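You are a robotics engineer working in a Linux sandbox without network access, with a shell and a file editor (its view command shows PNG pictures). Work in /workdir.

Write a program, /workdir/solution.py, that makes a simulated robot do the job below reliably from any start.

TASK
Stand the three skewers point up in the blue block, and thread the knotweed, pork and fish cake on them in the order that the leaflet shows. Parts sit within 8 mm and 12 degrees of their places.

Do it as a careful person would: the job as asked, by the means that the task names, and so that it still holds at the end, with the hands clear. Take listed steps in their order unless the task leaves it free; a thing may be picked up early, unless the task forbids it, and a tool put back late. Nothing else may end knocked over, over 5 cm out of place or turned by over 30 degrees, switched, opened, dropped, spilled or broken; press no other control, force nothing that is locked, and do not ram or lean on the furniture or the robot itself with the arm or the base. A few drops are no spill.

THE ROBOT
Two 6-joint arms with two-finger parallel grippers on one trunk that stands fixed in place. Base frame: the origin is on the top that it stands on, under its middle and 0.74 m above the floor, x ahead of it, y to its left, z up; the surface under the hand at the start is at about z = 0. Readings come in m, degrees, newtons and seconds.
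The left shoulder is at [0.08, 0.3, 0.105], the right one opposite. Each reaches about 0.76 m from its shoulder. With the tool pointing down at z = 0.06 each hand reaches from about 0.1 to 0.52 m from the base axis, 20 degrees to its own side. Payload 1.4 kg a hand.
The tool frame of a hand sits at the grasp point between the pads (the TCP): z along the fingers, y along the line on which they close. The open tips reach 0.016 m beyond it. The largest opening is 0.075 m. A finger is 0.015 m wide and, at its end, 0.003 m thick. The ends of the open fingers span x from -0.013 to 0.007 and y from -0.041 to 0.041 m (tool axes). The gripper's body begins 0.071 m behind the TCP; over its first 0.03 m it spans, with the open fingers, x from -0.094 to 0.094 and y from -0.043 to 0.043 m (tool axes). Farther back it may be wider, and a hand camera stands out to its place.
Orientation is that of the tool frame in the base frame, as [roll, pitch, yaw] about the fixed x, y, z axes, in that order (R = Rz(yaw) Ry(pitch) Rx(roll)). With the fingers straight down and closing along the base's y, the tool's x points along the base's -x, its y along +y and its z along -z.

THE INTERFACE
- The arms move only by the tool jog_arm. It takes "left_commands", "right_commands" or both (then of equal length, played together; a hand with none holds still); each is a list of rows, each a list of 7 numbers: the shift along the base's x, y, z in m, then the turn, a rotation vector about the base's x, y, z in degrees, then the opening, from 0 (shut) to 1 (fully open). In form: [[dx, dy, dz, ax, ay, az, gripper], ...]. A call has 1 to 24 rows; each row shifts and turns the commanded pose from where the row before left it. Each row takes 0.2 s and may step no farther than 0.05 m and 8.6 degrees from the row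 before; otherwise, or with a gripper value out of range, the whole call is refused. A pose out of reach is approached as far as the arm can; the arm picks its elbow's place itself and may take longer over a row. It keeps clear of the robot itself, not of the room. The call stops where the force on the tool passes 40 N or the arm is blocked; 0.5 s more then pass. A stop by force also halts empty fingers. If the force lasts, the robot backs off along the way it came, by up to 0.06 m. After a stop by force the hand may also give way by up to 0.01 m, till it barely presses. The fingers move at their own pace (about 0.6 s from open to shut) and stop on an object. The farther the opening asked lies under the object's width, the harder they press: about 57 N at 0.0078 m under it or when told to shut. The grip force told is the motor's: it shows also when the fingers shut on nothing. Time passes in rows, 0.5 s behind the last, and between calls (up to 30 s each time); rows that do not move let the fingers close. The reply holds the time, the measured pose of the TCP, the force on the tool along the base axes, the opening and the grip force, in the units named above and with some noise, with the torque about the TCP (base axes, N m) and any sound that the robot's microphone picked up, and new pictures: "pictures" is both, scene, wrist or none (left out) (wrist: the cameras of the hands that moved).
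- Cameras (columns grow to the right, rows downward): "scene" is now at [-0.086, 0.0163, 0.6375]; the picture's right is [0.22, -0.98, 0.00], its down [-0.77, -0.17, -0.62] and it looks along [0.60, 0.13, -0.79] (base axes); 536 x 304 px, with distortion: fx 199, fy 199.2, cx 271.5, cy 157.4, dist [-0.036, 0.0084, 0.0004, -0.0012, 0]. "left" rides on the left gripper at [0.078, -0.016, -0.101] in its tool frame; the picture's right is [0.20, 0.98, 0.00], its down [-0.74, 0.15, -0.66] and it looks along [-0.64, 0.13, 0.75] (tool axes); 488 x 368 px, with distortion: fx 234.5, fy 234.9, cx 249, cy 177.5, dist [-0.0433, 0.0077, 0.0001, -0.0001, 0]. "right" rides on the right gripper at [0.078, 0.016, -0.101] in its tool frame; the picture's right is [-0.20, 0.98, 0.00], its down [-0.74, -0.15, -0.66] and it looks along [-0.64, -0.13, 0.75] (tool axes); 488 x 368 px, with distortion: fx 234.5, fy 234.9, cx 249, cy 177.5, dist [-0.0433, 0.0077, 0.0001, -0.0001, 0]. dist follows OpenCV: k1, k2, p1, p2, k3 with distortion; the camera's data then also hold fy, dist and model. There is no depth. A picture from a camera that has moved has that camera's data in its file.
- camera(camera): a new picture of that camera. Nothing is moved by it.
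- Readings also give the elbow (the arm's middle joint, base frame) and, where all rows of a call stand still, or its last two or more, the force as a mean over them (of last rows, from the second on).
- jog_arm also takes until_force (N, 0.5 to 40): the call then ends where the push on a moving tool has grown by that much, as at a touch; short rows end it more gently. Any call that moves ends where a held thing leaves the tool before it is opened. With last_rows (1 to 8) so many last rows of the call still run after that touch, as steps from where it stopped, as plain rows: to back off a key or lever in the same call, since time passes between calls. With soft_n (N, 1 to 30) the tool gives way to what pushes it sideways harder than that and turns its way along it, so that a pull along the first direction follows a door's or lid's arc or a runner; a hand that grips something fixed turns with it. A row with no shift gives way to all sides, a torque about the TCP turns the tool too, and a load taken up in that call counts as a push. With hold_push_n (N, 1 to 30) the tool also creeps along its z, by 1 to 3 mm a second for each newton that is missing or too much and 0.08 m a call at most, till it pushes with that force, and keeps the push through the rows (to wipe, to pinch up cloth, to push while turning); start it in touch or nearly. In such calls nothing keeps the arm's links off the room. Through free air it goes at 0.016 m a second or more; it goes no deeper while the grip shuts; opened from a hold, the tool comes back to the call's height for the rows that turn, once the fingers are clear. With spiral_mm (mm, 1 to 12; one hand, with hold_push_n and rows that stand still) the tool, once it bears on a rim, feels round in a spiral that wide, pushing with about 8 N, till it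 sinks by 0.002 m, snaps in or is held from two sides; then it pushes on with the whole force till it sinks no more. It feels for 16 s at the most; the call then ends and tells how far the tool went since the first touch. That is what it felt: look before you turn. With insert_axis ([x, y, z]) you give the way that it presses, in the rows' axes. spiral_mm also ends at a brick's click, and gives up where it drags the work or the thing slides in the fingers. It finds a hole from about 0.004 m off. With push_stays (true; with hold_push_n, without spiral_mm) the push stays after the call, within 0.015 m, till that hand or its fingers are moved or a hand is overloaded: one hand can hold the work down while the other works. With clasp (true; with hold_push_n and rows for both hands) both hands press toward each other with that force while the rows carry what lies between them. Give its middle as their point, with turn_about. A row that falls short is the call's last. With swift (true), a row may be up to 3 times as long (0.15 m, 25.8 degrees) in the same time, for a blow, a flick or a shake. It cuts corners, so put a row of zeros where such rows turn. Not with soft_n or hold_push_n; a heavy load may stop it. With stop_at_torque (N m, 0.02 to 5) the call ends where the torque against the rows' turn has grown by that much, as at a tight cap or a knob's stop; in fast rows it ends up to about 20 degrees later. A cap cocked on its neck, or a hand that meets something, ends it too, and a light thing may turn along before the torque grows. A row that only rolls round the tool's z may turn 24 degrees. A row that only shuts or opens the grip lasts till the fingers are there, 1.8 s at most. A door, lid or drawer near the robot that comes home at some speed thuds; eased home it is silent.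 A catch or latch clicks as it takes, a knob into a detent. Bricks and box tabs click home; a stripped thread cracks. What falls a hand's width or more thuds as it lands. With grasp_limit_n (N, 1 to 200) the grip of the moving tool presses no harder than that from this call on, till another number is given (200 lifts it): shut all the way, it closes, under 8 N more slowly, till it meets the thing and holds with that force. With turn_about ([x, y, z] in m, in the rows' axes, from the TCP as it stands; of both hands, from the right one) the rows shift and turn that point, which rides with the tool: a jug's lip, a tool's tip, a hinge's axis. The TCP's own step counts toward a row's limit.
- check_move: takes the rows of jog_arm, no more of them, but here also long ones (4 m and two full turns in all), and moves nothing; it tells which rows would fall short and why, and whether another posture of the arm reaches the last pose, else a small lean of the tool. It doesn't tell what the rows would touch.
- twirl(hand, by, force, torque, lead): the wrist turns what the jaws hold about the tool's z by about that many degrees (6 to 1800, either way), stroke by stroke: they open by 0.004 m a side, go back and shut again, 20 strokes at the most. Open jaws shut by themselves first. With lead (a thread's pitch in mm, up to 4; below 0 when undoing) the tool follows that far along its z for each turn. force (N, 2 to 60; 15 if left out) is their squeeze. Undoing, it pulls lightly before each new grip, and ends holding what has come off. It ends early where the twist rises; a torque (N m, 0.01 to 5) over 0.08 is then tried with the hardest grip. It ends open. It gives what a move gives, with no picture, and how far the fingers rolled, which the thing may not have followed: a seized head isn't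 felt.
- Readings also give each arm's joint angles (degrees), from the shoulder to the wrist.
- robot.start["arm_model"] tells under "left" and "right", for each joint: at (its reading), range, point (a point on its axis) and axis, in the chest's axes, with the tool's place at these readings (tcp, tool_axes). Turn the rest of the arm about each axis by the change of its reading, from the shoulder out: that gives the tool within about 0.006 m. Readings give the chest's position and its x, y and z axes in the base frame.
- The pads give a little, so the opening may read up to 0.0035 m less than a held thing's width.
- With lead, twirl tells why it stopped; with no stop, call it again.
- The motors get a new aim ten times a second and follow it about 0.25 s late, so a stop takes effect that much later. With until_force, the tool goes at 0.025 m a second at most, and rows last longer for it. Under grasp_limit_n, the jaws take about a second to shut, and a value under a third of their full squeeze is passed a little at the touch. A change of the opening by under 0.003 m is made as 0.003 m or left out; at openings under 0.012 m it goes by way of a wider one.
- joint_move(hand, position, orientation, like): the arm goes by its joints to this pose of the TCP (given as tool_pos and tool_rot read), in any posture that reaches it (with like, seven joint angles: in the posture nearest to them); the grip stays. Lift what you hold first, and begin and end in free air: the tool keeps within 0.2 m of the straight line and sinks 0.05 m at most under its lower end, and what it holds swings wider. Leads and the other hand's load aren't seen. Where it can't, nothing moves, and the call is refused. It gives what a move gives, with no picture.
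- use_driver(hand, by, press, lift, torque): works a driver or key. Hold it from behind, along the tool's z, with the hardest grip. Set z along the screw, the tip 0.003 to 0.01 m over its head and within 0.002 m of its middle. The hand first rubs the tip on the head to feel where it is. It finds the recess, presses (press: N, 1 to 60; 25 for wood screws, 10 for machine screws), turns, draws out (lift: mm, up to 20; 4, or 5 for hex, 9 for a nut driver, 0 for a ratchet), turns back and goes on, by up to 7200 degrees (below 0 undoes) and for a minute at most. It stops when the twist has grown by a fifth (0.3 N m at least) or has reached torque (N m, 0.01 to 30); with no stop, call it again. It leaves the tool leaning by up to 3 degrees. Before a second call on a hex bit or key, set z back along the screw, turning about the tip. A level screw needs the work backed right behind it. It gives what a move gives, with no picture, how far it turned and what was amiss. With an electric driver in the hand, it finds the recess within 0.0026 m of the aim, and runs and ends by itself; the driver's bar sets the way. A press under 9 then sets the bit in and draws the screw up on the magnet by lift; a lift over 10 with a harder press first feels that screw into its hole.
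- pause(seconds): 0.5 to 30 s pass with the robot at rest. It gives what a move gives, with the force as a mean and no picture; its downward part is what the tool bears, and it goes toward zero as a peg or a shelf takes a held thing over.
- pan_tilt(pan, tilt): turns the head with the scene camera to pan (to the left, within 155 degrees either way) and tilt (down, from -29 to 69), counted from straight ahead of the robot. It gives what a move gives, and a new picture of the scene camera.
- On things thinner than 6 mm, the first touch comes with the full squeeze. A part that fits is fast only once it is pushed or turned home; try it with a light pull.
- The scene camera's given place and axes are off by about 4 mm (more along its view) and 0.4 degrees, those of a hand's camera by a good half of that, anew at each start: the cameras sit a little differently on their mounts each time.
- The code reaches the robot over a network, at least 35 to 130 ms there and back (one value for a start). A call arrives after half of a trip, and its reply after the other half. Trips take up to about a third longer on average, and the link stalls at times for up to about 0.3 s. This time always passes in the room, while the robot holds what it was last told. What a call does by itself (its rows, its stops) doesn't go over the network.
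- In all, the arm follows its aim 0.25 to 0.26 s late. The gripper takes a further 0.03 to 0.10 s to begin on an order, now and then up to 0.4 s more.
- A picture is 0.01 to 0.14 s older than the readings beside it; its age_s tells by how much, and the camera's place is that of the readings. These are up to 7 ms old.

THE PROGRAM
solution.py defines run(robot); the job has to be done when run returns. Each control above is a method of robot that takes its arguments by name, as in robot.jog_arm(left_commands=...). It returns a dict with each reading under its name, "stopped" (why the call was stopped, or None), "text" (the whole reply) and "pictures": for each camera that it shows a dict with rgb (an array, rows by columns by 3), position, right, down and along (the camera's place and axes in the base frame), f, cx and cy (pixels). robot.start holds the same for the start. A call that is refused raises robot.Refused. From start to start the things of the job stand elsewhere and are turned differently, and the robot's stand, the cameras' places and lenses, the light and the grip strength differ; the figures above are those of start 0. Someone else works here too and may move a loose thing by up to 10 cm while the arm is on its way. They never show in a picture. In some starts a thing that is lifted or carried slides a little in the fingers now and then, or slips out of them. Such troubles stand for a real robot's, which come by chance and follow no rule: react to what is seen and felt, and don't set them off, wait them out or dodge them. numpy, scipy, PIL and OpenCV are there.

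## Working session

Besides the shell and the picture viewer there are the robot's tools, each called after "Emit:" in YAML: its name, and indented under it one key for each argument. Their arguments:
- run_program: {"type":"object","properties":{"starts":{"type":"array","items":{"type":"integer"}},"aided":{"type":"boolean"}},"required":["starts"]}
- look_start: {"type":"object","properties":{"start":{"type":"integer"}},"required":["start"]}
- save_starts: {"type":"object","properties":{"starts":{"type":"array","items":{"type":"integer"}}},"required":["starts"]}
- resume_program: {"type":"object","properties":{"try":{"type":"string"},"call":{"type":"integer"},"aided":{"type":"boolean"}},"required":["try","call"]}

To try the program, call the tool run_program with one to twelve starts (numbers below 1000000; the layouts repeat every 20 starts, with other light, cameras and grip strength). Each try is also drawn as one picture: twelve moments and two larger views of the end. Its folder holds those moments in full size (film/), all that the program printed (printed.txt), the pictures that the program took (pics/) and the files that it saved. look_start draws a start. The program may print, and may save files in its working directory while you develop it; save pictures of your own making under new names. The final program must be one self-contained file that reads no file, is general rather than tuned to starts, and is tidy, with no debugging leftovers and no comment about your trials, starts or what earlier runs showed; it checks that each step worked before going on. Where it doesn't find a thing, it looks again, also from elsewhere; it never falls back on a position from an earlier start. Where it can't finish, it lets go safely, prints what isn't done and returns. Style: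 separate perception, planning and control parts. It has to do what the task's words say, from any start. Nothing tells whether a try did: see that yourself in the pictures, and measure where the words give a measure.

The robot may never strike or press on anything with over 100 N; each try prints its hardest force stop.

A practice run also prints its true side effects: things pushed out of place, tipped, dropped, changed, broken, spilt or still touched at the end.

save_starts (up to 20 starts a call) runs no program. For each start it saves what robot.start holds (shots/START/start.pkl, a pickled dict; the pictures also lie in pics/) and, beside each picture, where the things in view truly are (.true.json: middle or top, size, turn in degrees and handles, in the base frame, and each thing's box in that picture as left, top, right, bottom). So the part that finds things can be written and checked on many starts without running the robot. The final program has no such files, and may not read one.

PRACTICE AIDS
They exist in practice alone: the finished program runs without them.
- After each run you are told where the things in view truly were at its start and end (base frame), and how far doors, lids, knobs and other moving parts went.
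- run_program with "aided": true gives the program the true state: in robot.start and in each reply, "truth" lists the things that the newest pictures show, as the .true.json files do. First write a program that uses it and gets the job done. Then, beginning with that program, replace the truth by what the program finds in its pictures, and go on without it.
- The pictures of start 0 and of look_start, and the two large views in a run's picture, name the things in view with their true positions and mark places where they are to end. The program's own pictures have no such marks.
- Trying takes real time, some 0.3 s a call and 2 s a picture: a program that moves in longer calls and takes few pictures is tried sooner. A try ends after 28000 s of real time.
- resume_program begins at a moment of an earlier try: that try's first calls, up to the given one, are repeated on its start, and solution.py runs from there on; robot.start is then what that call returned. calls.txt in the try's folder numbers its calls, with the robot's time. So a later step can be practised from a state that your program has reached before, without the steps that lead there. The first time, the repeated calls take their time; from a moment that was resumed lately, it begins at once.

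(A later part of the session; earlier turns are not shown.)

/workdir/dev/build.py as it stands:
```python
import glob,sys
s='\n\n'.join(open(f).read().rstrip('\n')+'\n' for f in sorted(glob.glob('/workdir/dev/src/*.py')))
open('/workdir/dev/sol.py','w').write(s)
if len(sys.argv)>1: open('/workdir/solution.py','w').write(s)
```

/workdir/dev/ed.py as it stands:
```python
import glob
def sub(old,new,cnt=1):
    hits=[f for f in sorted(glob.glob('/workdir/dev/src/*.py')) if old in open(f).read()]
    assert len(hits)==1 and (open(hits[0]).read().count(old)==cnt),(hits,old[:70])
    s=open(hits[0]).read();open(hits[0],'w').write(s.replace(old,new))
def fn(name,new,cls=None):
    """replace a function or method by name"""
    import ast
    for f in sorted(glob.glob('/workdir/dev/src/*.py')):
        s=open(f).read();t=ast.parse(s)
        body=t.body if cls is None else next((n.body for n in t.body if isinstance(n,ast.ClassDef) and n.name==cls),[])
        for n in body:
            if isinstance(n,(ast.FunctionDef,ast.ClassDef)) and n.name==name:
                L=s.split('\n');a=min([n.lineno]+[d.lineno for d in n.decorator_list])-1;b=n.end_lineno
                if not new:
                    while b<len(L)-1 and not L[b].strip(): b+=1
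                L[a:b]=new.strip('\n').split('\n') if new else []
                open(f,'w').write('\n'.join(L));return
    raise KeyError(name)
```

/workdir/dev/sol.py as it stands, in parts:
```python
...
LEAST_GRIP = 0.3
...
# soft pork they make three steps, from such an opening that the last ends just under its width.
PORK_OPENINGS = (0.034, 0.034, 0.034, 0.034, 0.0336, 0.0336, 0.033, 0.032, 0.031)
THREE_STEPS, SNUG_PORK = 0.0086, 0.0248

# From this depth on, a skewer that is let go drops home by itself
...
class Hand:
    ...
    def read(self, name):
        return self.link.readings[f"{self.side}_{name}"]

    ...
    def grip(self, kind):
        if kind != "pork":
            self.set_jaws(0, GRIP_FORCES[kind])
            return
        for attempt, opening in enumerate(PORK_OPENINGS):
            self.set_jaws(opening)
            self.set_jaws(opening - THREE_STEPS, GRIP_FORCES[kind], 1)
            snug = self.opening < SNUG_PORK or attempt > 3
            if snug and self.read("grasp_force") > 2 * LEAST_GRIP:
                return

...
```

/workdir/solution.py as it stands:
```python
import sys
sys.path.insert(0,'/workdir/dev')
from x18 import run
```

Emit:
run_program:
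  starts: [3,9,12,14,15,16,18,25,47,46]
  aided: true

```text
start 3: the program ran to its end; ended at 1135 s after 634 calls; force stops 0; side effects: ks pork0 broken; picture: runs/034_start3/film.png
truly, at the start (base frame, m): blue skewer block middle [0.261, 0.009, 0.02], turned -14.0 degrees; bamboo skewer middle [0.236, 0.212, 0.081], turned -93.0 degrees; bamboo skewer middle [0.286, 0.209, 0.081], turned -93.0 degrees; bamboo skewer middle [0.336, 0.207, 0.081], turned -93.0 degrees; pork roll middle [0.228, -0.148, 0.012], turned -90.0 degrees; pork roll middle [0.228, -0.2, 0.012], turned -90.0 degrees; knotweed ring middle [0.228, 0.365, 0.013], turned -90.0 degrees; knotweed ring middle [0.228, 0.313, 0.013], turned -90.0 degrees; fish cake ring middle [0.292, -0.148, 0.012], turned -90.0 degrees; knotweed ring middle [0.292, 0.417, 0.013], turned -90.0 degrees; pork roll middle [0.228, -0.252, 0.012], turned -90.0 degrees; fish cake ring middle [0.292, -0.2, 0.012], turned -90.0 degrees; knotweed ring middle [0.292, 0.365, 0.013], turned -90.0 degrees; fish cake ring middle [0.267, -0.251, 0.012], turned 89.0 degrees; knotweed ring middle [0.314, 0.313, 0.01], turned 83.0 degrees; skewer holder middle [0.289, 0.209, 0.013], turned -93.0 degrees
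truly, at the end (base frame, m): blue skewer block middle [0.261, 0.009, 0.02], turned -14.0 degrees; bamboo skewer middle [0.236, 0.212, 0.081], turned -93.0 degrees; bamboo skewer middle [0.286, 0.209, 0.081], turned -93.0 degrees; bamboo skewer middle [0.336, 0.207, 0.081], turned -93.0 degrees; pork roll middle [0.229, -0.148, 0.012], turned 23.0 degrees; knotweed ring middle [0.228, 0.417, 0.013], turned -90.0 degrees; pork roll middle [0.229, -0.2, 0.012], turned -168.0 degrees; knotweed ring middle [0.228, 0.365, 0.013], turned -90.0 degrees; knotweed ring middle [0.228, 0.313, 0.013], turned -90.0 degrees; fish cake ring middle [0.292, -0.148, 0.012], turned -90.0 degrees; knotweed ring middle [0.292, 0.417, 0.013], turned -90.0 degrees; pork roll middle [0.229, -0.251, 0.012], turned -124.0 degrees; fish cake ring middle [0.292, -0.2, 0.012], turned -90.0 degrees; knotweed ring middle [0.292, 0.365, 0.013], turned -90.0 degrees; fish cake ring middle [0.267, -0.251, 0.012], turned 89.0 degrees; knotweed ring middle [0.314, 0.313, 0.01], turned 83.0 degrees
[634] Done.
wall 1401 sim 1383 cpu 16 calls 634 pics 16 MB 237

start 9: the program ran to its end; ended at 1109 s after 578 calls; force stops 0; side effects: none; picture: runs/034_start9/film.png
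truly, at the start (base frame, m): blue skewer block middle [0.207, -0.006, 0.02], turned -137.0 degrees; bamboo skewer middle [0.199, 0.135, 0.081], turned -86.0 degrees; bamboo skewer middle [0.249, 0.139, 0.081], turned -86.0 degrees; bamboo skewer middle [0.299, 0.143, 0.081], turned -86.0 degrees; pork roll middle [0.228, -0.198, 0.012], turned -90.0 degrees; knotweed ring middle [0.228, 0.367, 0.013], turned -90.0 degrees; pork roll middle [0.228, -0.25, 0.012], turned -90.0 degrees; knotweed ring middle [0.228, 0.315, 0.013], turned -90.0 degrees; knotweed ring middle [0.228, 0.263, 0.013], turned -90.0 degrees; fish cake ring middle [0.292, -0.198, 0.012], turned -90.0 degrees; knotweed ring middle [0.292, 0.367, 0.013], turned -90.0 degrees; pork roll middle [0.23, -0.312, 0.012], turned -102.0 degrees; fish cake ring middle [0.276, -0.257, 0.012], turned 17.0 degrees; knotweed ring middle [0.292, 0.315, 0.013], turned -90.0 degrees; fish cake ring middle [0.292, -0.302, 0.012], turned -90.0 degrees; knotweed ring middle [0.27, 0.282, 0.01], turned 144.0 degrees
truly, at the end (base frame, m): blue skewer block middle [0.207, -0.006, 0.02], turned -137.0 degrees; bamboo skewer middle [0.199, 0.135, 0.081], turned -86.0 degrees; bamboo skewer middle [0.249, 0.139, 0.081], turned -86.0 degrees; bamboo skewer middle [0.299, 0.143, 0.081], turned -86.0 degrees; pork roll middle [0.23, -0.197, 0.012], turned 2.0 degrees; knotweed ring middle [0.228, 0.367, 0.013], turned -90.0 degrees; pork roll middle [0.23, -0.251, 0.012], turned -47.0 degrees; knotweed ring middle [0.228, 0.315, 0.013], turned -90.0 degrees; knotweed ring middle [0.228, 0.263, 0.013], turned -90.0 degrees; fish cake ring middle [0.292, -0.198, 0.012], turned -90.0 degrees; knotweed ring middle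 [0.292, 0.367, 0.013], turned -90.0 degrees; pork roll middle [0.23, -0.313, 0.012], turned -81.0 degrees; fish cake ring middle [0.276, -0.257, 0.012], turned 17.0 degrees; knotweed ring middle [0.292, 0.315, 0.013], turned -90.0 degrees; fish cake ring middle [0.292, -0.302, 0.012], turned -90.0 degrees; knotweed ring middle [0.27, 0.282, 0.01], turned 144.0 degrees
[578] Done.
wall 1331 sim 1313 cpu 15 calls 578 pics 16 MB 239

start 12: the program ran to its end; ended at 991 s after 515 calls; force stops 0; side effects: none; picture: runs/034_start12/film.png
truly, at the start (base frame, m): blue skewer block middle [0.271, -0.018, 0.02], turned -54.0 degrees; bamboo skewer middle [0.225, 0.162, 0.081], turned -100.0 degrees; bamboo skewer middle [0.275, 0.153, 0.081], turned -100.0 degrees; bamboo skewer middle [0.324, 0.144, 0.081], turned -100.0 degrees; pork roll middle [0.228, -0.198, 0.012], turned -90.0 degrees; knotweed ring middle [0.228, 0.367, 0.013], turned -90.0 degrees; pork roll middle [0.228, -0.25, 0.012], turned -90.0 degrees; knotweed ring middle [0.228, 0.315, 0.013], turned -90.0 degrees; knotweed ring middle [0.228, 0.263, 0.013], turned -90.0 degrees; fish cake ring middle [0.292, -0.198, 0.012], turned -90.0 degrees; knotweed ring middle [0.292, 0.367, 0.013], turned -90.0 degrees; pork roll middle [0.228, -0.302, 0.012], turned -90.0 degrees; fish cake ring middle [0.292, -0.25, 0.012], turned -90.0 degrees; knotweed ring middle [0.292, 0.315, 0.013], turned -90.0 degrees; fish cake ring middle [0.294, -0.315, 0.012], turned -14.0 degrees; knotweed ring middle [0.292, 0.263, 0.013], turned -90.0 degrees
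truly, at the end (base frame, m): blue skewer block middle [0.271, -0.018, 0.02], turned -54.0 degrees; bamboo skewer middle [0.225, 0.162, 0.081], turned -100.0 degrees; bamboo skewer middle [0.275, 0.153, 0.081], turned -100.0 degrees; bamboo skewer middle [0.324, 0.144, 0.081], turned -100.0 degrees; pork roll middle [0.228, -0.198, 0.012], turned -149.0 degrees; knotweed ring middle [0.228, 0.367, 0.013], turned -90.0 degrees; pork roll middle [0.227, -0.25, 0.012], turned -162.0 degrees; knotweed ring middle [0.228, 0.315, 0.013], turned -90.0 degrees; knotweed ring middle [0.228, 0.263, 0.013], turned -90.0 degrees; fish cake ring middle [0.292, -0.198, 0.012], turned -90.0 degrees; knotweed ring middle [0.292, 0.367, 0.013], turned -90.0 degrees; pork roll middle [0.244, -0.309, 0.012], turned -94.0 degrees; fish cake ring middle [0.292, -0.25, 0.012], turned -90.0 degrees; knotweed ring middle [0.292, 0.315, 0.013], turned -90.0 degrees; fish cake ring middle [0.294, -0.315, 0.012], turned -14.0 degrees; knotweed ring middle [0.292, 0.263, 0.013], turned -90.0 degrees
[515] Done.
wall 1306 sim 1288 cpu 16 calls 515 pics 16 MB 237

start 14: the program ran to its end; ended at 1064 s after 576 calls; force stops 0; side effects: none; picture: runs/034_start14/film.png
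truly, at the start (base frame, m): blue skewer block middle [0.235, 0.076, 0.02], turned 34.0 degrees; bamboo skewer middle [0.214, 0.212, 0.081], turned -86.0 degrees; bamboo skewer middle [0.264, 0.216, 0.081], turned -86.0 degrees; bamboo skewer middle [0.314, 0.22, 0.081], turned -86.0 degrees; pork roll middle [0.228, -0.148, 0.012], turned -90.0 degrees; pork roll middle [0.228, -0.2, 0.012], turned -90.0 degrees; knotweed ring middle [0.228, 0.365, 0.013], turned -90.0 degrees; knotweed ring middle [0.228, 0.313, 0.013], turned -90.0 degrees; fish cake ring middle [0.292, -0.148, 0.012], turned -90.0 degrees; knotweed ring middle [0.292, 0.417, 0.013], turned -90.0 degrees; pork roll middle [0.228, -0.252, 0.012], turned -90.0 degrees; fish cake ring middle [0.292, -0.2, 0.012], turned -90.0 degrees; knotweed ring middle [0.296, 0.378, 0.01], turned 115.0 degrees; fish cake ring middle [0.292, -0.252, 0.012], turned -90.0 degrees; knotweed ring middle [0.28, 0.311, 0.01], turned 127.0 degrees; skewer holder middle [0.266, 0.216, 0.013], turned -86.0 degrees
truly, at the end (base frame, m): blue skewer block middle [0.235, 0.076, 0.02], turned 34.0 degrees; bamboo skewer middle [0.214, 0.212, 0.081], turned -86.0 degrees; bamboo skewer middle [0.264, 0.216, 0.081], turned -86.0 degrees; bamboo skewer middle [0.314, 0.22, 0.081], turned -86.0 degrees; pork roll middle [0.23, -0.148, 0.012], turned -115.0 degrees; knotweed ring middle [0.228, 0.417, 0.013], turned -90.0 degrees; pork roll middle [0.227, -0.2, 0.012], turned 14.0 degrees; knotweed ring middle [0.228, 0.365, 0.013], turned -90.0 degrees; knotweed ring middle [0.228, 0.313, 0.013], turned -90.0 degrees; fish cake ring middle [0.292, -0.148, 0.012], turned -90.0 degrees; knotweed ring middle [0.292,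 0.417, 0.013], turned -90.0 degrees; pork roll middle [0.23, -0.25, 0.012], turned -66.0 degrees; fish cake ring middle [0.292, -0.2, 0.012], turned -90.0 degrees; knotweed ring middle [0.296, 0.378, 0.01], turned 115.0 degrees; fish cake ring middle [0.292, -0.252, 0.012], turned -90.0 degrees; knotweed ring middle [0.28, 0.311, 0.01], turned 127.0 degrees
[576] Done.
wall 1393 sim 1372 cpu 16 calls 576 pics 16 MB 237

start 15: the program ran to its end; ended at 1047 s after 539 calls; force stops 0; side effects: none; picture: runs/034_start15/film.png
truly, at the start (base frame, m): blue skewer block middle [0.211, 0.13, 0.02], turned 171.0 degrees; bamboo skewer middle [0.202, 0.273, 0.081], turned -92.0 degrees; bamboo skewer middle [0.252, 0.272, 0.081], turned -92.0 degrees; bamboo skewer middle [0.302, 0.27, 0.081], turned -92.0 degrees; pork roll middle [0.228, -0.098, 0.012], turned -90.0 degrees; pork roll middle [0.228, -0.15, 0.012], turned -90.0 degrees; knotweed ring middle [0.228, 0.363, 0.013], turned -90.0 degrees; fish cake ring middle [0.292, -0.098, 0.012], turned -90.0 degrees; knotweed ring middle [0.292, 0.467, 0.013], turned -90.0 degrees; pork roll middle [0.228, -0.202, 0.012], turned -90.0 degrees; fish cake ring middle [0.292, -0.15, 0.012], turned -90.0 degrees; fish cake ring middle [0.292, -0.202, 0.012], turned -90.0 degrees; knotweed ring middle [0.265, 0.359, 0.01], turned -168.0 degrees; skewer holder middle [0.254, 0.272, 0.013], turned -92.0 degrees; knotweed ring tray middle [0.26, 0.415, 0.009], turned -90.0 degrees; skewer leaflet middle [0.5, 0.091, 0.133], turned -90.0 degrees
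truly, at the end (base frame, m): blue skewer block middle [0.211, 0.13, 0.02], turned 171.0 degrees; bamboo skewer middle [0.202, 0.273, 0.081], turned -92.0 degrees; bamboo skewer middle [0.252, 0.272, 0.081], turned -92.0 degrees; bamboo skewer middle [0.302, 0.27, 0.081], turned -92.0 degrees; pork roll middle [0.229, -0.095, 0.012], turned -68.0 degrees; knotweed ring middle [0.228, 0.467, 0.013], turned -90.0 degrees; pork roll middle [0.229, -0.148, 0.012], turned -33.0 degrees; knotweed ring middle [0.224, 0.428, 0.01], turned -159.0 degrees; knotweed ring middle [0.228, 0.363, 0.013], turned -90.0 degrees; fish cake ring middle [0.292, -0.098, 0.012], turned -90.0 degrees; knotweed ring middle [0.292, 0.467, 0.013], turned -90.0 degrees; pork roll middle [0.229, -0.204, 0.012], turned -81.0 degrees; fish cake ring middle [0.292, -0.15, 0.012], turned -90.0 degrees; knotweed ring middle [0.268, 0.432, 0.01], turned 141.0 degrees; fish cake ring middle [0.292, -0.202, 0.012], turned -90.0 degrees; knotweed ring middle [0.265, 0.359, 0.01], turned -168.0 degrees
[539] Done.
wall 1403 sim 1384 cpu 16 calls 539 pics 16 MB 237

start 16: the program ran to its end; ended at 1099 s after 591 calls; force stops 0; side effects: none; picture: runs/034_start16/film.png
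truly, at the start (base frame, m): blue skewer block middle [0.279, 0.053, 0.02], turned 66.0 degrees; bamboo skewer middle [0.282, 0.201, 0.081], turned -88.0 degrees; bamboo skewer middle [0.332, 0.203, 0.081], turned -88.0 degrees; bamboo skewer middle [0.382, 0.205, 0.081], turned -88.0 degrees; pork roll middle [0.278, -0.148, 0.012], turned -90.0 degrees; pork roll middle [0.278, -0.2, 0.012], turned -90.0 degrees; knotweed ring middle [0.301, 0.364, 0.01], turned -7.0 degrees; knotweed ring middle [0.278, 0.313, 0.013], turned -90.0 degrees; fish cake ring middle [0.342, -0.148, 0.012], turned -90.0 degrees; knotweed ring middle [0.342, 0.417, 0.013], turned -90.0 degrees; pork roll middle [0.278, -0.252, 0.012], turned -90.0 degrees; fish cake ring middle [0.342, -0.2, 0.012], turned -90.0 degrees; knotweed ring middle [0.342, 0.365, 0.013], turned -90.0 degrees; fish cake ring middle [0.342, -0.252, 0.012], turned -90.0 degrees; knotweed ring middle [0.342, 0.313, 0.013], turned -90.0 degrees; skewer holder middle [0.334, 0.203, 0.013], turned -88.0 degrees
truly, at the end (base frame, m): blue skewer block middle [0.279, 0.053, 0.02], turned 66.0 degrees; bamboo skewer middle [0.282, 0.201, 0.081], turned -88.0 degrees; bamboo skewer middle [0.332, 0.203, 0.081], turned -88.0 degrees; bamboo skewer middle [0.382, 0.205, 0.081], turned -88.0 degrees; pork roll middle [0.28, -0.147, 0.012], turned -55.0 degrees; knotweed ring middle [0.278, 0.417, 0.013], turned -90.0 degrees; pork roll middle [0.28, -0.2, 0.012], turned -65.0 degrees; knotweed ring middle [0.301, 0.364, 0.01], turned -7.0 degrees; knotweed ring middle [0.278, 0.313, 0.013], turned -90.0 degrees; fish cake ring middle [0.342, -0.148, 0.012], turned -90.0 degrees; knotweed ring middle [0.342,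 0.417, 0.013], turned -90.0 degrees; pork roll middle [0.279, -0.252, 0.012], turned -10.0 degrees; fish cake ring middle [0.342, -0.2, 0.012], turned -90.0 degrees; knotweed ring middle [0.342, 0.365, 0.013], turned -90.0 degrees; fish cake ring middle [0.342, -0.252, 0.012], turned -90.0 degrees; knotweed ring middle [0.342, 0.313, 0.013], turned -90.0 degrees
[591] Done.
wall 1354 sim 1336 cpu 16 calls 591 pics 16 MB 237

start 18: the program ran to its end; ended at 1128 s after 623 calls; force stops 0; side effects: ks pork1 broken; picture: runs/034_start18/film.png
truly, at the start (base frame, m): blue skewer block middle [0.263, -0.005, 0.02], turned -71.0 degrees; bamboo skewer middle [0.26, 0.146, 0.081], turned -83.0 degrees; bamboo skewer middle [0.31, 0.152, 0.081], turned -83.0 degrees; bamboo skewer middle [0.359, 0.157, 0.081], turned -83.0 degrees; pork roll middle [0.278, -0.198, 0.012], turned -90.0 degrees; knotweed ring middle [0.278, 0.367, 0.013], turned -90.0 degrees; pork roll middle [0.278, -0.25, 0.012], turned -90.0 degrees; knotweed ring middle [0.275, 0.3, 0.01], turned 75.0 degrees; knotweed ring middle [0.278, 0.263, 0.013], turned -90.0 degrees; fish cake ring middle [0.342, -0.198, 0.012], turned -90.0 degrees; knotweed ring middle [0.342, 0.367, 0.013], turned -90.0 degrees; pork roll middle [0.278, -0.302, 0.012], turned -90.0 degrees; fish cake ring middle [0.353, -0.251, 0.012], turned -157.0 degrees; knotweed ring middle [0.342, 0.315, 0.013], turned -90.0 degrees; fish cake ring middle [0.342, -0.302, 0.012], turned -90.0 degrees; knotweed ring middle [0.342, 0.263, 0.013], turned -90.0 degrees
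truly, at the end (base frame, m): blue skewer block middle [0.263, -0.005, 0.02], turned -71.0 degrees; bamboo skewer middle [0.26, 0.146, 0.081], turned -83.0 degrees; bamboo skewer middle [0.31, 0.152, 0.081], turned -83.0 degrees; bamboo skewer middle [0.359, 0.157, 0.081], turned -83.0 degrees; pork roll middle [0.278, -0.198, 0.012], turned -98.0 degrees; knotweed ring middle [0.278, 0.367, 0.013], turned -90.0 degrees; pork roll middle [0.285, -0.251, 0.012], turned 175.0 degrees; knotweed ring middle [0.275, 0.3, 0.01], turned 75.0 degrees; knotweed ring middle [0.278, 0.263, 0.013], turned -90.0 degrees; fish cake ring middle [0.342, -0.198, 0.012], turned -90.0 degrees; knotweed ring middle [0.342, 0.367, 0.013], turned -90.0 degrees; pork roll middle [0.279, -0.302, 0.012], turned -116.0 degrees; fish cake ring middle [0.353, -0.251, 0.012], turned -157.0 degrees; knotweed ring middle [0.342, 0.315, 0.013], turned -90.0 degrees; fish cake ring middle [0.342, -0.302, 0.012], turned -90.0 degrees; knotweed ring middle [0.342, 0.263, 0.013], turned -90.0 degrees
[623] Done.
wall 1381 sim 1360 cpu 17 calls 623 pics 16 MB 241

start 25: the program ran to its end; ended at 1111 s after 608 calls; force stops 0; side effects: ks pork0 broken; picture: runs/034_start25/film.png
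truly, at the start (base frame, m): blue skewer block middle [0.268, -0.089, 0.02], turned 6.0 degrees; bamboo skewer middle [0.284, 0.03, 0.081], turned -88.0 degrees; bamboo skewer middle [0.334, 0.032, 0.081], turned -88.0 degrees; bamboo skewer middle [0.384, 0.034, 0.081], turned -88.0 degrees; pork roll middle [0.278, -0.298, 0.012], turned -90.0 degrees; knotweed ring middle [0.297, 0.27, 0.013], turned -95.0 degrees; pork roll middle [0.278, -0.35, 0.012], turned -90.0 degrees; knotweed ring middle [0.321, 0.224, 0.01], turned -59.0 degrees; knotweed ring middle [0.277, 0.162, 0.01], turned 34.0 degrees; fish cake ring middle [0.342, -0.298, 0.012], turned -90.0 degrees; knotweed ring middle [0.361, 0.264, 0.013], turned -95.0 degrees; pork roll middle [0.278, -0.402, 0.012], turned -90.0 degrees; fish cake ring middle [0.342, -0.35, 0.012], turned -90.0 degrees; knotweed ring middle [0.356, 0.212, 0.013], turned -95.0 degrees; fish cake ring middle [0.332, -0.4, 0.012], turned -177.0 degrees; knotweed ring middle [0.328, 0.157, 0.01], turned 85.0 degrees
truly, at the end (base frame, m): blue skewer block middle [0.268, -0.089, 0.02], turned 6.0 degrees; bamboo skewer middle [0.284, 0.03, 0.081], turned -88.0 degrees; bamboo skewer middle [0.334, 0.032, 0.081], turned -88.0 degrees; bamboo skewer middle [0.384, 0.034, 0.081], turned -88.0 degrees; pork roll middle [0.28, -0.297, 0.012], turned -92.0 degrees; knotweed ring middle [0.297, 0.27, 0.013], turned -95.0 degrees; pork roll middle [0.28, -0.349, 0.012], turned 123.0 degrees; knotweed ring middle [0.321, 0.224, 0.01], turned -59.0 degrees; knotweed ring middle [0.277, 0.162, 0.01], turned 34.0 degrees; fish cake ring middle [0.342, -0.298, 0.012], turned -90.0 degrees; knotweed ring middle [0.361, 0.264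, 0.013], turned -95.0 degrees; pork roll middle [0.279, -0.401, 0.012], turned -113.0 degrees; fish cake ring middle [0.342, -0.35, 0.012], turned -90.0 degrees; knotweed ring middle [0.356, 0.212, 0.013], turned -95.0 degrees; fish cake ring middle [0.332, -0.4, 0.012], turned -177.0 degrees; knotweed ring middle [0.328, 0.157, 0.01], turned 85.0 degrees
[608] Done.
wall 1359 sim 1341 cpu 16 calls 608 pics 16 MB 238

start 47: the program ran to its end; ended at 1077 s after 564 calls; force stops 0; side effects: none; picture: runs/034_start47/film.png
truly, at the start (base frame, m): blue skewer block middle [0.226, -0.049, 0.02], turned 112.0 degrees; bamboo skewer middle [0.231, 0.1, 0.081], turned -89.0 degrees; bamboo skewer middle [0.281, 0.101, 0.081], turned -89.0 degrees; bamboo skewer middle [0.331, 0.102, 0.081], turned -89.0 degrees; pork roll middle [0.228, -0.248, 0.012], turned -90.0 degrees; knotweed ring middle [0.228, 0.317, 0.013], turned -90.0 degrees; pork roll middle [0.228, -0.3, 0.012], turned -90.0 degrees; knotweed ring middle [0.255, 0.257, 0.01], turned -10.0 degrees; knotweed ring middle [0.228, 0.213, 0.013], turned -90.0 degrees; fish cake ring middle [0.292, -0.248, 0.012], turned -90.0 degrees; knotweed ring middle [0.292, 0.317, 0.013], turned -90.0 degrees; pork roll middle [0.228, -0.352, 0.012], turned -90.0 degrees; fish cake ring middle [0.292, -0.3, 0.012], turned -90.0 degrees; knotweed ring middle [0.292, 0.265, 0.013], turned -90.0 degrees; fish cake ring middle [0.292, -0.352, 0.012], turned -90.0 degrees; knotweed ring middle [0.292, 0.213, 0.013], turned -90.0 degrees
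truly, at the end (base frame, m): blue skewer block middle [0.226, -0.049, 0.02], turned 112.0 degrees; bamboo skewer middle [0.231, 0.1, 0.081], turned -89.0 degrees; bamboo skewer middle [0.281, 0.101, 0.081], turned -89.0 degrees; bamboo skewer middle [0.331, 0.102, 0.081], turned -89.0 degrees; pork roll middle [0.229, -0.248, 0.012], turned 138.0 degrees; knotweed ring middle [0.228, 0.317, 0.013], turned -90.0 degrees; pork roll middle [0.229, -0.3, 0.012], turned -96.0 degrees; knotweed ring middle [0.255, 0.257, 0.01], turned -10.0 degrees; knotweed ring middle [0.228, 0.213, 0.013], turned -90.0 degrees; fish cake ring middle [0.292, -0.248, 0.012], turned -90.0 degrees; knotweed ring middle [0.292, 0.317, 0.013], turned -90.0 degrees; pork roll middle [0.228, -0.353, 0.012], turned -99.0 degrees; fish cake ring middle [0.292, -0.3, 0.012], turned -90.0 degrees; knotweed ring middle [0.292, 0.265, 0.013], turned -90.0 degrees; fish cake ring middle [0.292, -0.352, 0.012], turned -90.0 degrees; knotweed ring middle [0.292, 0.213, 0.013], turned -90.0 degrees
[564] Done.
wall 1339 sim 1321 cpu 16 calls 564 pics 16 MB 239

start 46: the program ran to its end; ended at 1100 s after 587 calls; force stops 0; side effects: none; picture: runs/034_start46/film.png
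truly, at the start (base frame, m): blue skewer block middle [0.316, -0.012, 0.02], turned 135.0 degrees; bamboo skewer middle [0.263, 0.13, 0.081], turned -91.0 degrees; bamboo skewer middle [0.313, 0.129, 0.081], turned -91.0 degrees; bamboo skewer middle [0.363, 0.128, 0.081], turned -91.0 degrees; pork roll middle [0.278, -0.198, 0.012], turned -90.0 degrees; knotweed ring middle [0.278, 0.367, 0.013], turned -90.0 degrees; pork roll middle [0.278, -0.25, 0.012], turned -90.0 degrees; knotweed ring middle [0.278, 0.315, 0.013], turned -90.0 degrees; knotweed ring middle [0.276, 0.282, 0.01], turned 108.0 degrees; fish cake ring middle [0.342, -0.198, 0.012], turned -90.0 degrees; knotweed ring middle [0.342, 0.367, 0.013], turned -90.0 degrees; pork roll middle [0.289, -0.315, 0.012], turned 88.0 degrees; fish cake ring middle [0.342, -0.25, 0.012], turned -90.0 degrees; knotweed ring middle [0.318, 0.304, 0.01], turned 138.0 degrees; fish cake ring middle [0.342, -0.302, 0.012], turned -90.0 degrees; knotweed ring middle [0.361, 0.319, 0.01], turned 69.0 degrees
truly, at the end (base frame, m): blue skewer block middle [0.316, -0.012, 0.02], turned 135.0 degrees; bamboo skewer middle [0.263, 0.13, 0.081], turned -91.0 degrees; bamboo skewer middle [0.313, 0.129, 0.081], turned -91.0 degrees; bamboo skewer middle [0.363, 0.128, 0.081], turned -91.0 degrees; pork roll middle [0.282, -0.197, 0.012], turned -74.0 degrees; knotweed ring middle [0.278, 0.367, 0.013], turned -90.0 degrees; pork roll middle [0.281, -0.251, 0.012], turned -85.0 degrees; knotweed ring middle [0.278, 0.315, 0.013], turned -90.0 degrees; knotweed ring middle [0.276, 0.282, 0.01], turned 108.0 degrees; fish cake ring middle [0.344, -0.198, 0.012], turned -90.0 degrees; knotweed ring middle [0.342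, 0.367, 0.013], turned -90.0 degrees; pork roll middle [0.29, -0.316, 0.012], turned 57.0 degrees; fish cake ring middle [0.344, -0.251, 0.012], turned -90.0 degrees; knotweed ring middle [0.318, 0.304, 0.01], turned 138.0 degrees; fish cake ring middle [0.344, -0.303, 0.012], turned -90.0 degrees; knotweed ring middle [0.361, 0.319, 0.01], turned 69.0 degrees
[587] Done.
wall 1487 sim 1468 cpu 16 calls 587 pics 16 MB 239
```

```bash
cd /workdir; sed -i 's/len(T)<32/len(T)<22/' tmp/l2.py; python3 tmp/l2.py 034
```

```text
(A) 12 0 22 lost 0 none 0 | 24.4/1.5~1.5>24.4/2.5 | 
(A) 12 1 22 lost 1 none 0 | 24.4/0.8~3.4>24.8/3.3 | 
(A) 12 2 16 lost 1 none 0 | 24.6/1.8~1.6>24.6/1.3 | 25.8/1.8,26.9/0.8,24.4/1.8~1.9>24.4/1.9 24.6/1.9~1.5>24.6/1.3 24.8/1.7,23.3/2.9~0.2>23.7/0.0LOSTGONE
(A) 14 0 22 lost 0 none 0 | 24.4/1.5~1.7>24.4/1.7 | 
(A) 14 1 22 lost 1 none 0 | 24.6/1.1~2.5>24.8/2.0 | 
(A) 14 2 22 lost 0 none 0 | 24.4/1.3~1.6>24.6/1.5 | 
(A) 15 0 22 lost 0 none 0 | 24.4/1.7~1.7>24.4/1.1 | 
(A) 15 1 22 lost 0 none 0 | 24.2/1.8~1.2>24.2/1.3 | 
(A) 15 2 22 lost 0 none 0 | 25.2/1.2,24.4/1.5~1.2>24.4/1.9 | 
(A) 16 0 22 lost 0 none 0 | 24.4/1.2~1.4>24.4/2.0 | 
(A) 16 1 22 lost 0 none 0 | 24.1/0.6,24.6/2.9~3.5>24.9/3.5 | 
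(A) 16 2 22 lost 0 none 0 | 24.4/0.8~1.0>24.9/2.8 | 
(A) 18 0 22 lost 1 none 0 | 24.3/1.0~1.7>24.6/3.4 | 
(A) 18 1 22 lost 3 none 0 | 25.0/1.7,24.3/2.7~3.3>24.6/4.0 | 
(A) 18 2 22 lost 0 none 0 | 25.0/1.2,24.3/1.2~1.1>24.3/0.8 | 
(A) 25 0 22 lost 0 none 0 | 24.1/0.7~0.5>24.1/1.5 | 
(A) 25 1 22 lost 0 none 0 | 24.6/2.5~1.7>24.6/2.0 | 
(A) 25 2 22 lost 0 none 0 | 24.6/1.8~2.2>24.6/2.4 | 
(A) 3 0 22 lost 0 none 0 | 24.5/2.6~3.0>24.8/3.8 | 
(A) 3 1 22 lost 0 none 0 | 24.5/1.4~1.3>24.5/1.7 | 
(A) 3 2 22 lost 0 none 0 | 24.1/0.5,24.1/1.3~2.7>24.5/2.8 | 
(A) 46 0 22 lost 0 none 0 | 24.4/1.6~2.1>24.8/4.0 | 
(A) 46 1 22 lost 0 none 0 | 24.1/1.3~0.5>24.4/2.5 | 
(A) 46 2 22 lost 0 none 0 | 24.8/1.0,24.1/1.4~1.7>24.1/1.5 | 
(A) 47 0 22 lost 0 none 0 | 24.2/1.2~1.0>24.2/2.1 | 
(A) 47 1 22 lost 0 none 0 | 24.1/1.6~2.1>24.1/1.0 | 
(A) 47 2 22 lost 0 none 0 | 25.8/1.0,24.2/2.0~2.3>24.2/1.9 | 
(A) 9 0 22 lost 1 none 0 | 25.1/0.0,25.1/0.0,24.5/3.1~3.3>24.7/3.8 | 
(A) 9 1 22 lost 0 none 0 | 24.3/1.3~2.2>24.5/2.6 | 
(A) 9 2 22 lost 0 none 0 | 24.3/1.5~1.6>24.3/1.2 | 
(A) 654 closings 981 lost 8.0 first 30 0.0
  op 0 23.7: 0/4  0/13  0/9  5/6  
  op 23.7 24.2: 1/28  0/88  0/149  0/18  
  op 24.2 24.75: 0/36  0/115  1/167  0/18  
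  op 24.75 25.15: 0/0  0/0  0/1  0/0  
  op 25.15 30: 1/2  0/0  0/0  0/0  
```

```bash
cd /workdir; for s in 3:0 18:1 25:0; do grep -h " G ${s#*:} " runs/034_start${s%:*}/notes.txt | cut -c1-1500; echo; done; grep -ho "[^ ]*LOST[A-Z]*" runs/034_*/notes.txt; python3 - <<'E'
import glob,re,numpy as np
C=[]
for f in glob.glob('/workdir/runs/034_*/notes.txt'):
    for l in open(f):
        if ' G ' in l:
            for t in l.split()[5:]:
                for i,c in enumerate(t.split('~')[0].split(',')):
                    m=re.match(r'([\d.]+)/([\d.]+)',c)
                    if m: C.append((i,float(m[1]),float(m[2]),f[23:-10]))
for i in range(9):
    c=[x for x in C if x[0]==i];print(i,len(c),[x[1:] for x in c if x[2]>3.3 or x[1]<23.45 and x[2]>2])
E
```

```text
[261] G 0 (A) 22 24.5/2.6~3.0>24.8/3.8 24.1/3.1~2.9>24.5/3.8 24.5/1.3~3.4>24.8/4.1 24.1/2.0~3.1>24.5/3.9 24.5/1.2~1.9>24.5/1.6 26.9/0.6,24.1/1.4~0.6>24.1/1.6 24.1/1.2~1.5>24.5/1.6 24.5/1.3~2.7>24.8/2.7 24.1/1.1~3.1>24.5/3.3 24.8/2.2,23.8/1.1~3.6>24.1/4.2 24.1/0.9~1.2>24.1/1.0 24.5/1.5~0.9>24.5/0.7 24.8/1.4,24.8/1.5,25.2/0.8,24.5/1.4~0.9>24.5/0.4 24.8/1.3,24.1/1.7~1.2>24.1/1.4 25.2/0.8,24.5/1.1~1.2>24.5/1.7 24.8/1.1,24.1/1.5~1.9>24.1/1.3 24.5/1.5~0.9>24.5/0.5 24.8/1.3,24.5/3.3~4.0>24.8/3.7 26.9/0.8,25.8/0.0,23.8/0.1,23.8/0.0,24.8/0.1,23.8/0.1,23.1/1.0~1.3>23.1/1.1 24.1/0.1,24.1/0.1,24.1/0.1,25.2/0.0,24.1/0.0,25.2/0.1,23.1/0.0,23.1/0.1,21.8/3.4~3.3>21.8/3.9 23.8/0.0,24.8/0.2,23.8/0.0,23.8/0.2,24.8/0.0,23.8/0.2,22.8/0.2,22.1/0.8~1.5>22.1/1.9 24.1/0.0,24.1/0.0,24.1/0.1,24.1/0.1,23.5/1.1~0.2>23.5/1.0

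[452] G 1 (A) 22 25.0/1.7,24.3/2.7~3.3>24.6/4.0 26.9/1.5,24.3/1.9~1.5>24.3/1.7 24.3/0.9~1.6>25.0/2.3 26.6/0.6,26.9/0.7,26.9/0.6,25.3/11.7,26.6/0.8~0.1>25.6/0.1LOST 24.6/1.4~1.1>24.6/1.5 24.0/2.1~1.4>24.0/1.7 24.3/1.5~1.3>24.3/1.4 24.6/1.7~1.3>24.6/1.7 24.0/1.6~1.1>24.0/1.8 24.3/1.8~2.7>24.6/2.8 24.3/1.4~1.2>24.3/1.1 24.6/1.1~1.3>24.6/1.3 23.7/1.2~0.7>23.7/0.7 26.9/0.7,24.3/1.9~1.5>24.3/1.9 25.6/1.1,25.0/2.1,25.0/1.1,24.6/1.5~1.5>24.6/2.5 25.0/1.5,18.9/15.7~0.0>25.6/0.1LOST 23.4/0.1,23.4/0.2,23.4/0.1,23.4/0.0,23.4/0.0,23.4/0.1,23.4/0.1,22.7/1.0~1.1>22.7/1.4 23.7/0.1,23.7/0.1,24.6/0.1,24.6/0.0,23.7/0.2,23.7/0.1,23.7/0.1,21.8/0.9~1.1>22.1/2.0 24.0/0.0,24.3/0.1,24.3/0.1,24.3/0.1,23.4/0.7~1.2>23.4/1.3 24.6/1.2~0.8>24.6/1.0 23.7/0.8~0.6>23.7/1.0 24.0/0.8~0.0>23.7/0.4LOST

[250] G 0 (A) 22 24.1/0.7~0.5>24.1/1.5 24.6/1.8~3.3>24.8/4.2 24.1/2.6~3.5>24.1/3.9 24.6/2.0~1.4>24.6/1.8 25.6/0.4,23.9/2.0~1.9>23.9/1.4 24.4/2.8~3.6>24.6/4.3 24.8/1.3,25.0/1.2,25.2/0.6,25.2/1.3,24.6/1.2~1.3>24.6/1.1 24.8/1.5,24.1/3.2~3.9>24.1/3.0 25.2/0.8,25.4/1.2,25.6/0.7,26.9/0.9,26.9/0.5,24.4/2.4~1.8>24.4/2.0 25.2/0.0,25.2/0.1,24.6/1.4~3.5>25.0/3.7 24.1/1.8~1.8>24.1/2.3 24.4/1.1~1.9>24.6/2.2 24.8/1.4,24.1/1.7~1.8>24.1/1.3 25.2/1.1,25.4/0.5,24.8/1.3,23.9/1.2~0.5>23.9/1.5 24.1/1.0~1.7>24.1/0.8 24.4/1.0~0.1>24.4/0.7 24.8/1.7,25.0/0.7,24.4/2.5~3.1>24.4/2.8 24.4/1.0~1.0>24.4/1.1 24.6/1.5~1.3>24.6/1.3 25.8/0.6,24.4/2.1~1.5>24.4/2.2 24.6/1.0~3.1>25.0/3.3 25.0/0.1,25.0/0.0,23.9/0.1,23.9/0.1,23.9/0.1,23.9/0.0,23.9/0.1,22.3/1.5~1.1>22.3/0.5

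23.1/2.9~0.2>25.2/0.1LOST
24.8/1.7,23.3/2.9~0.2>23.7/0.0LOSTGONE
24.6/2.1~1.1>24.4/0.8LOST
23.4/3.2~0.1>23.4/0.0LOST
26.6/0.6,26.9/0.7,26.9/0.6,25.3/11.7,26.6/0.8~0.1>25.6/0.1LOST
25.0/1.5,18.9/15.7~0.0>25.6/0.1LOST
24.0/0.8~0.0>23.7/0.4LOST
25.8/1.0,23.4/2.7~0.0>26.0/0.1LOST
0 654 [(24.3, 3.5, '9'), (24.1, 3.4, '3'), (25.8, 13.1, '3'), (23.4, 3.2, '18'), (24.4, 4.5, '12'), (23.1, 2.9, '12')]
1 187 [(24.1, 3.6, '46'), (23.4, 2.7, '9'), (24.2, 3.7, '15'), (24.1, 3.9, '3'), (18.9, 15.7, '18'), (23.3, 2.9, '12')]
2 69 []
3 32 [(25.3, 11.7, '18')]
4 17 []
5 9 []
6 7 []
7 5 []
8 1 [(21.8, 3.4, '3')]
```

```bash
cd /workdir/dev; python3 - <<'E'
from ed import *
sub('''            if snug and self.read("grasp_force") > 2 * LEAST_GRIP:
''','''            if snug and PORK_GRIP[0] < self.read("grasp_force") < PORK_GRIP[1]:
''')
sub('''THREE_STEPS, SNUG_PORK = 0.0086, 0.0248
''','''THREE_STEPS, SNUG_PORK, PORK_GRIP = 0.0086, 0.0248, (0.6, 2.6)
''')
sub('''PORK_OPENINGS = (0.034, 0.034, 0.034, 0.034, 0.0336, 0.0336, 0.033, 0.032, 0.031)
''','''PORK_OPENINGS = (0.0341,) * 5 + (0.0336, 0.0336, 0.033, 0.032, 0.031)
''')
E
cd ..; python3 dev/build.py; cp tmp/stub.py solution.py; cat solution.py; cd tmp; export OPENBLAS_NUM_THREADS=1; timeout 500 python3 ../dev/dry.py 3 | tail -5
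```

```text
import sys
sys.path.insert(0,'/workdir/dev')
from wrap import run
== 3
[411] Done.
3 cpu 47 calls 411 rows 2276
```

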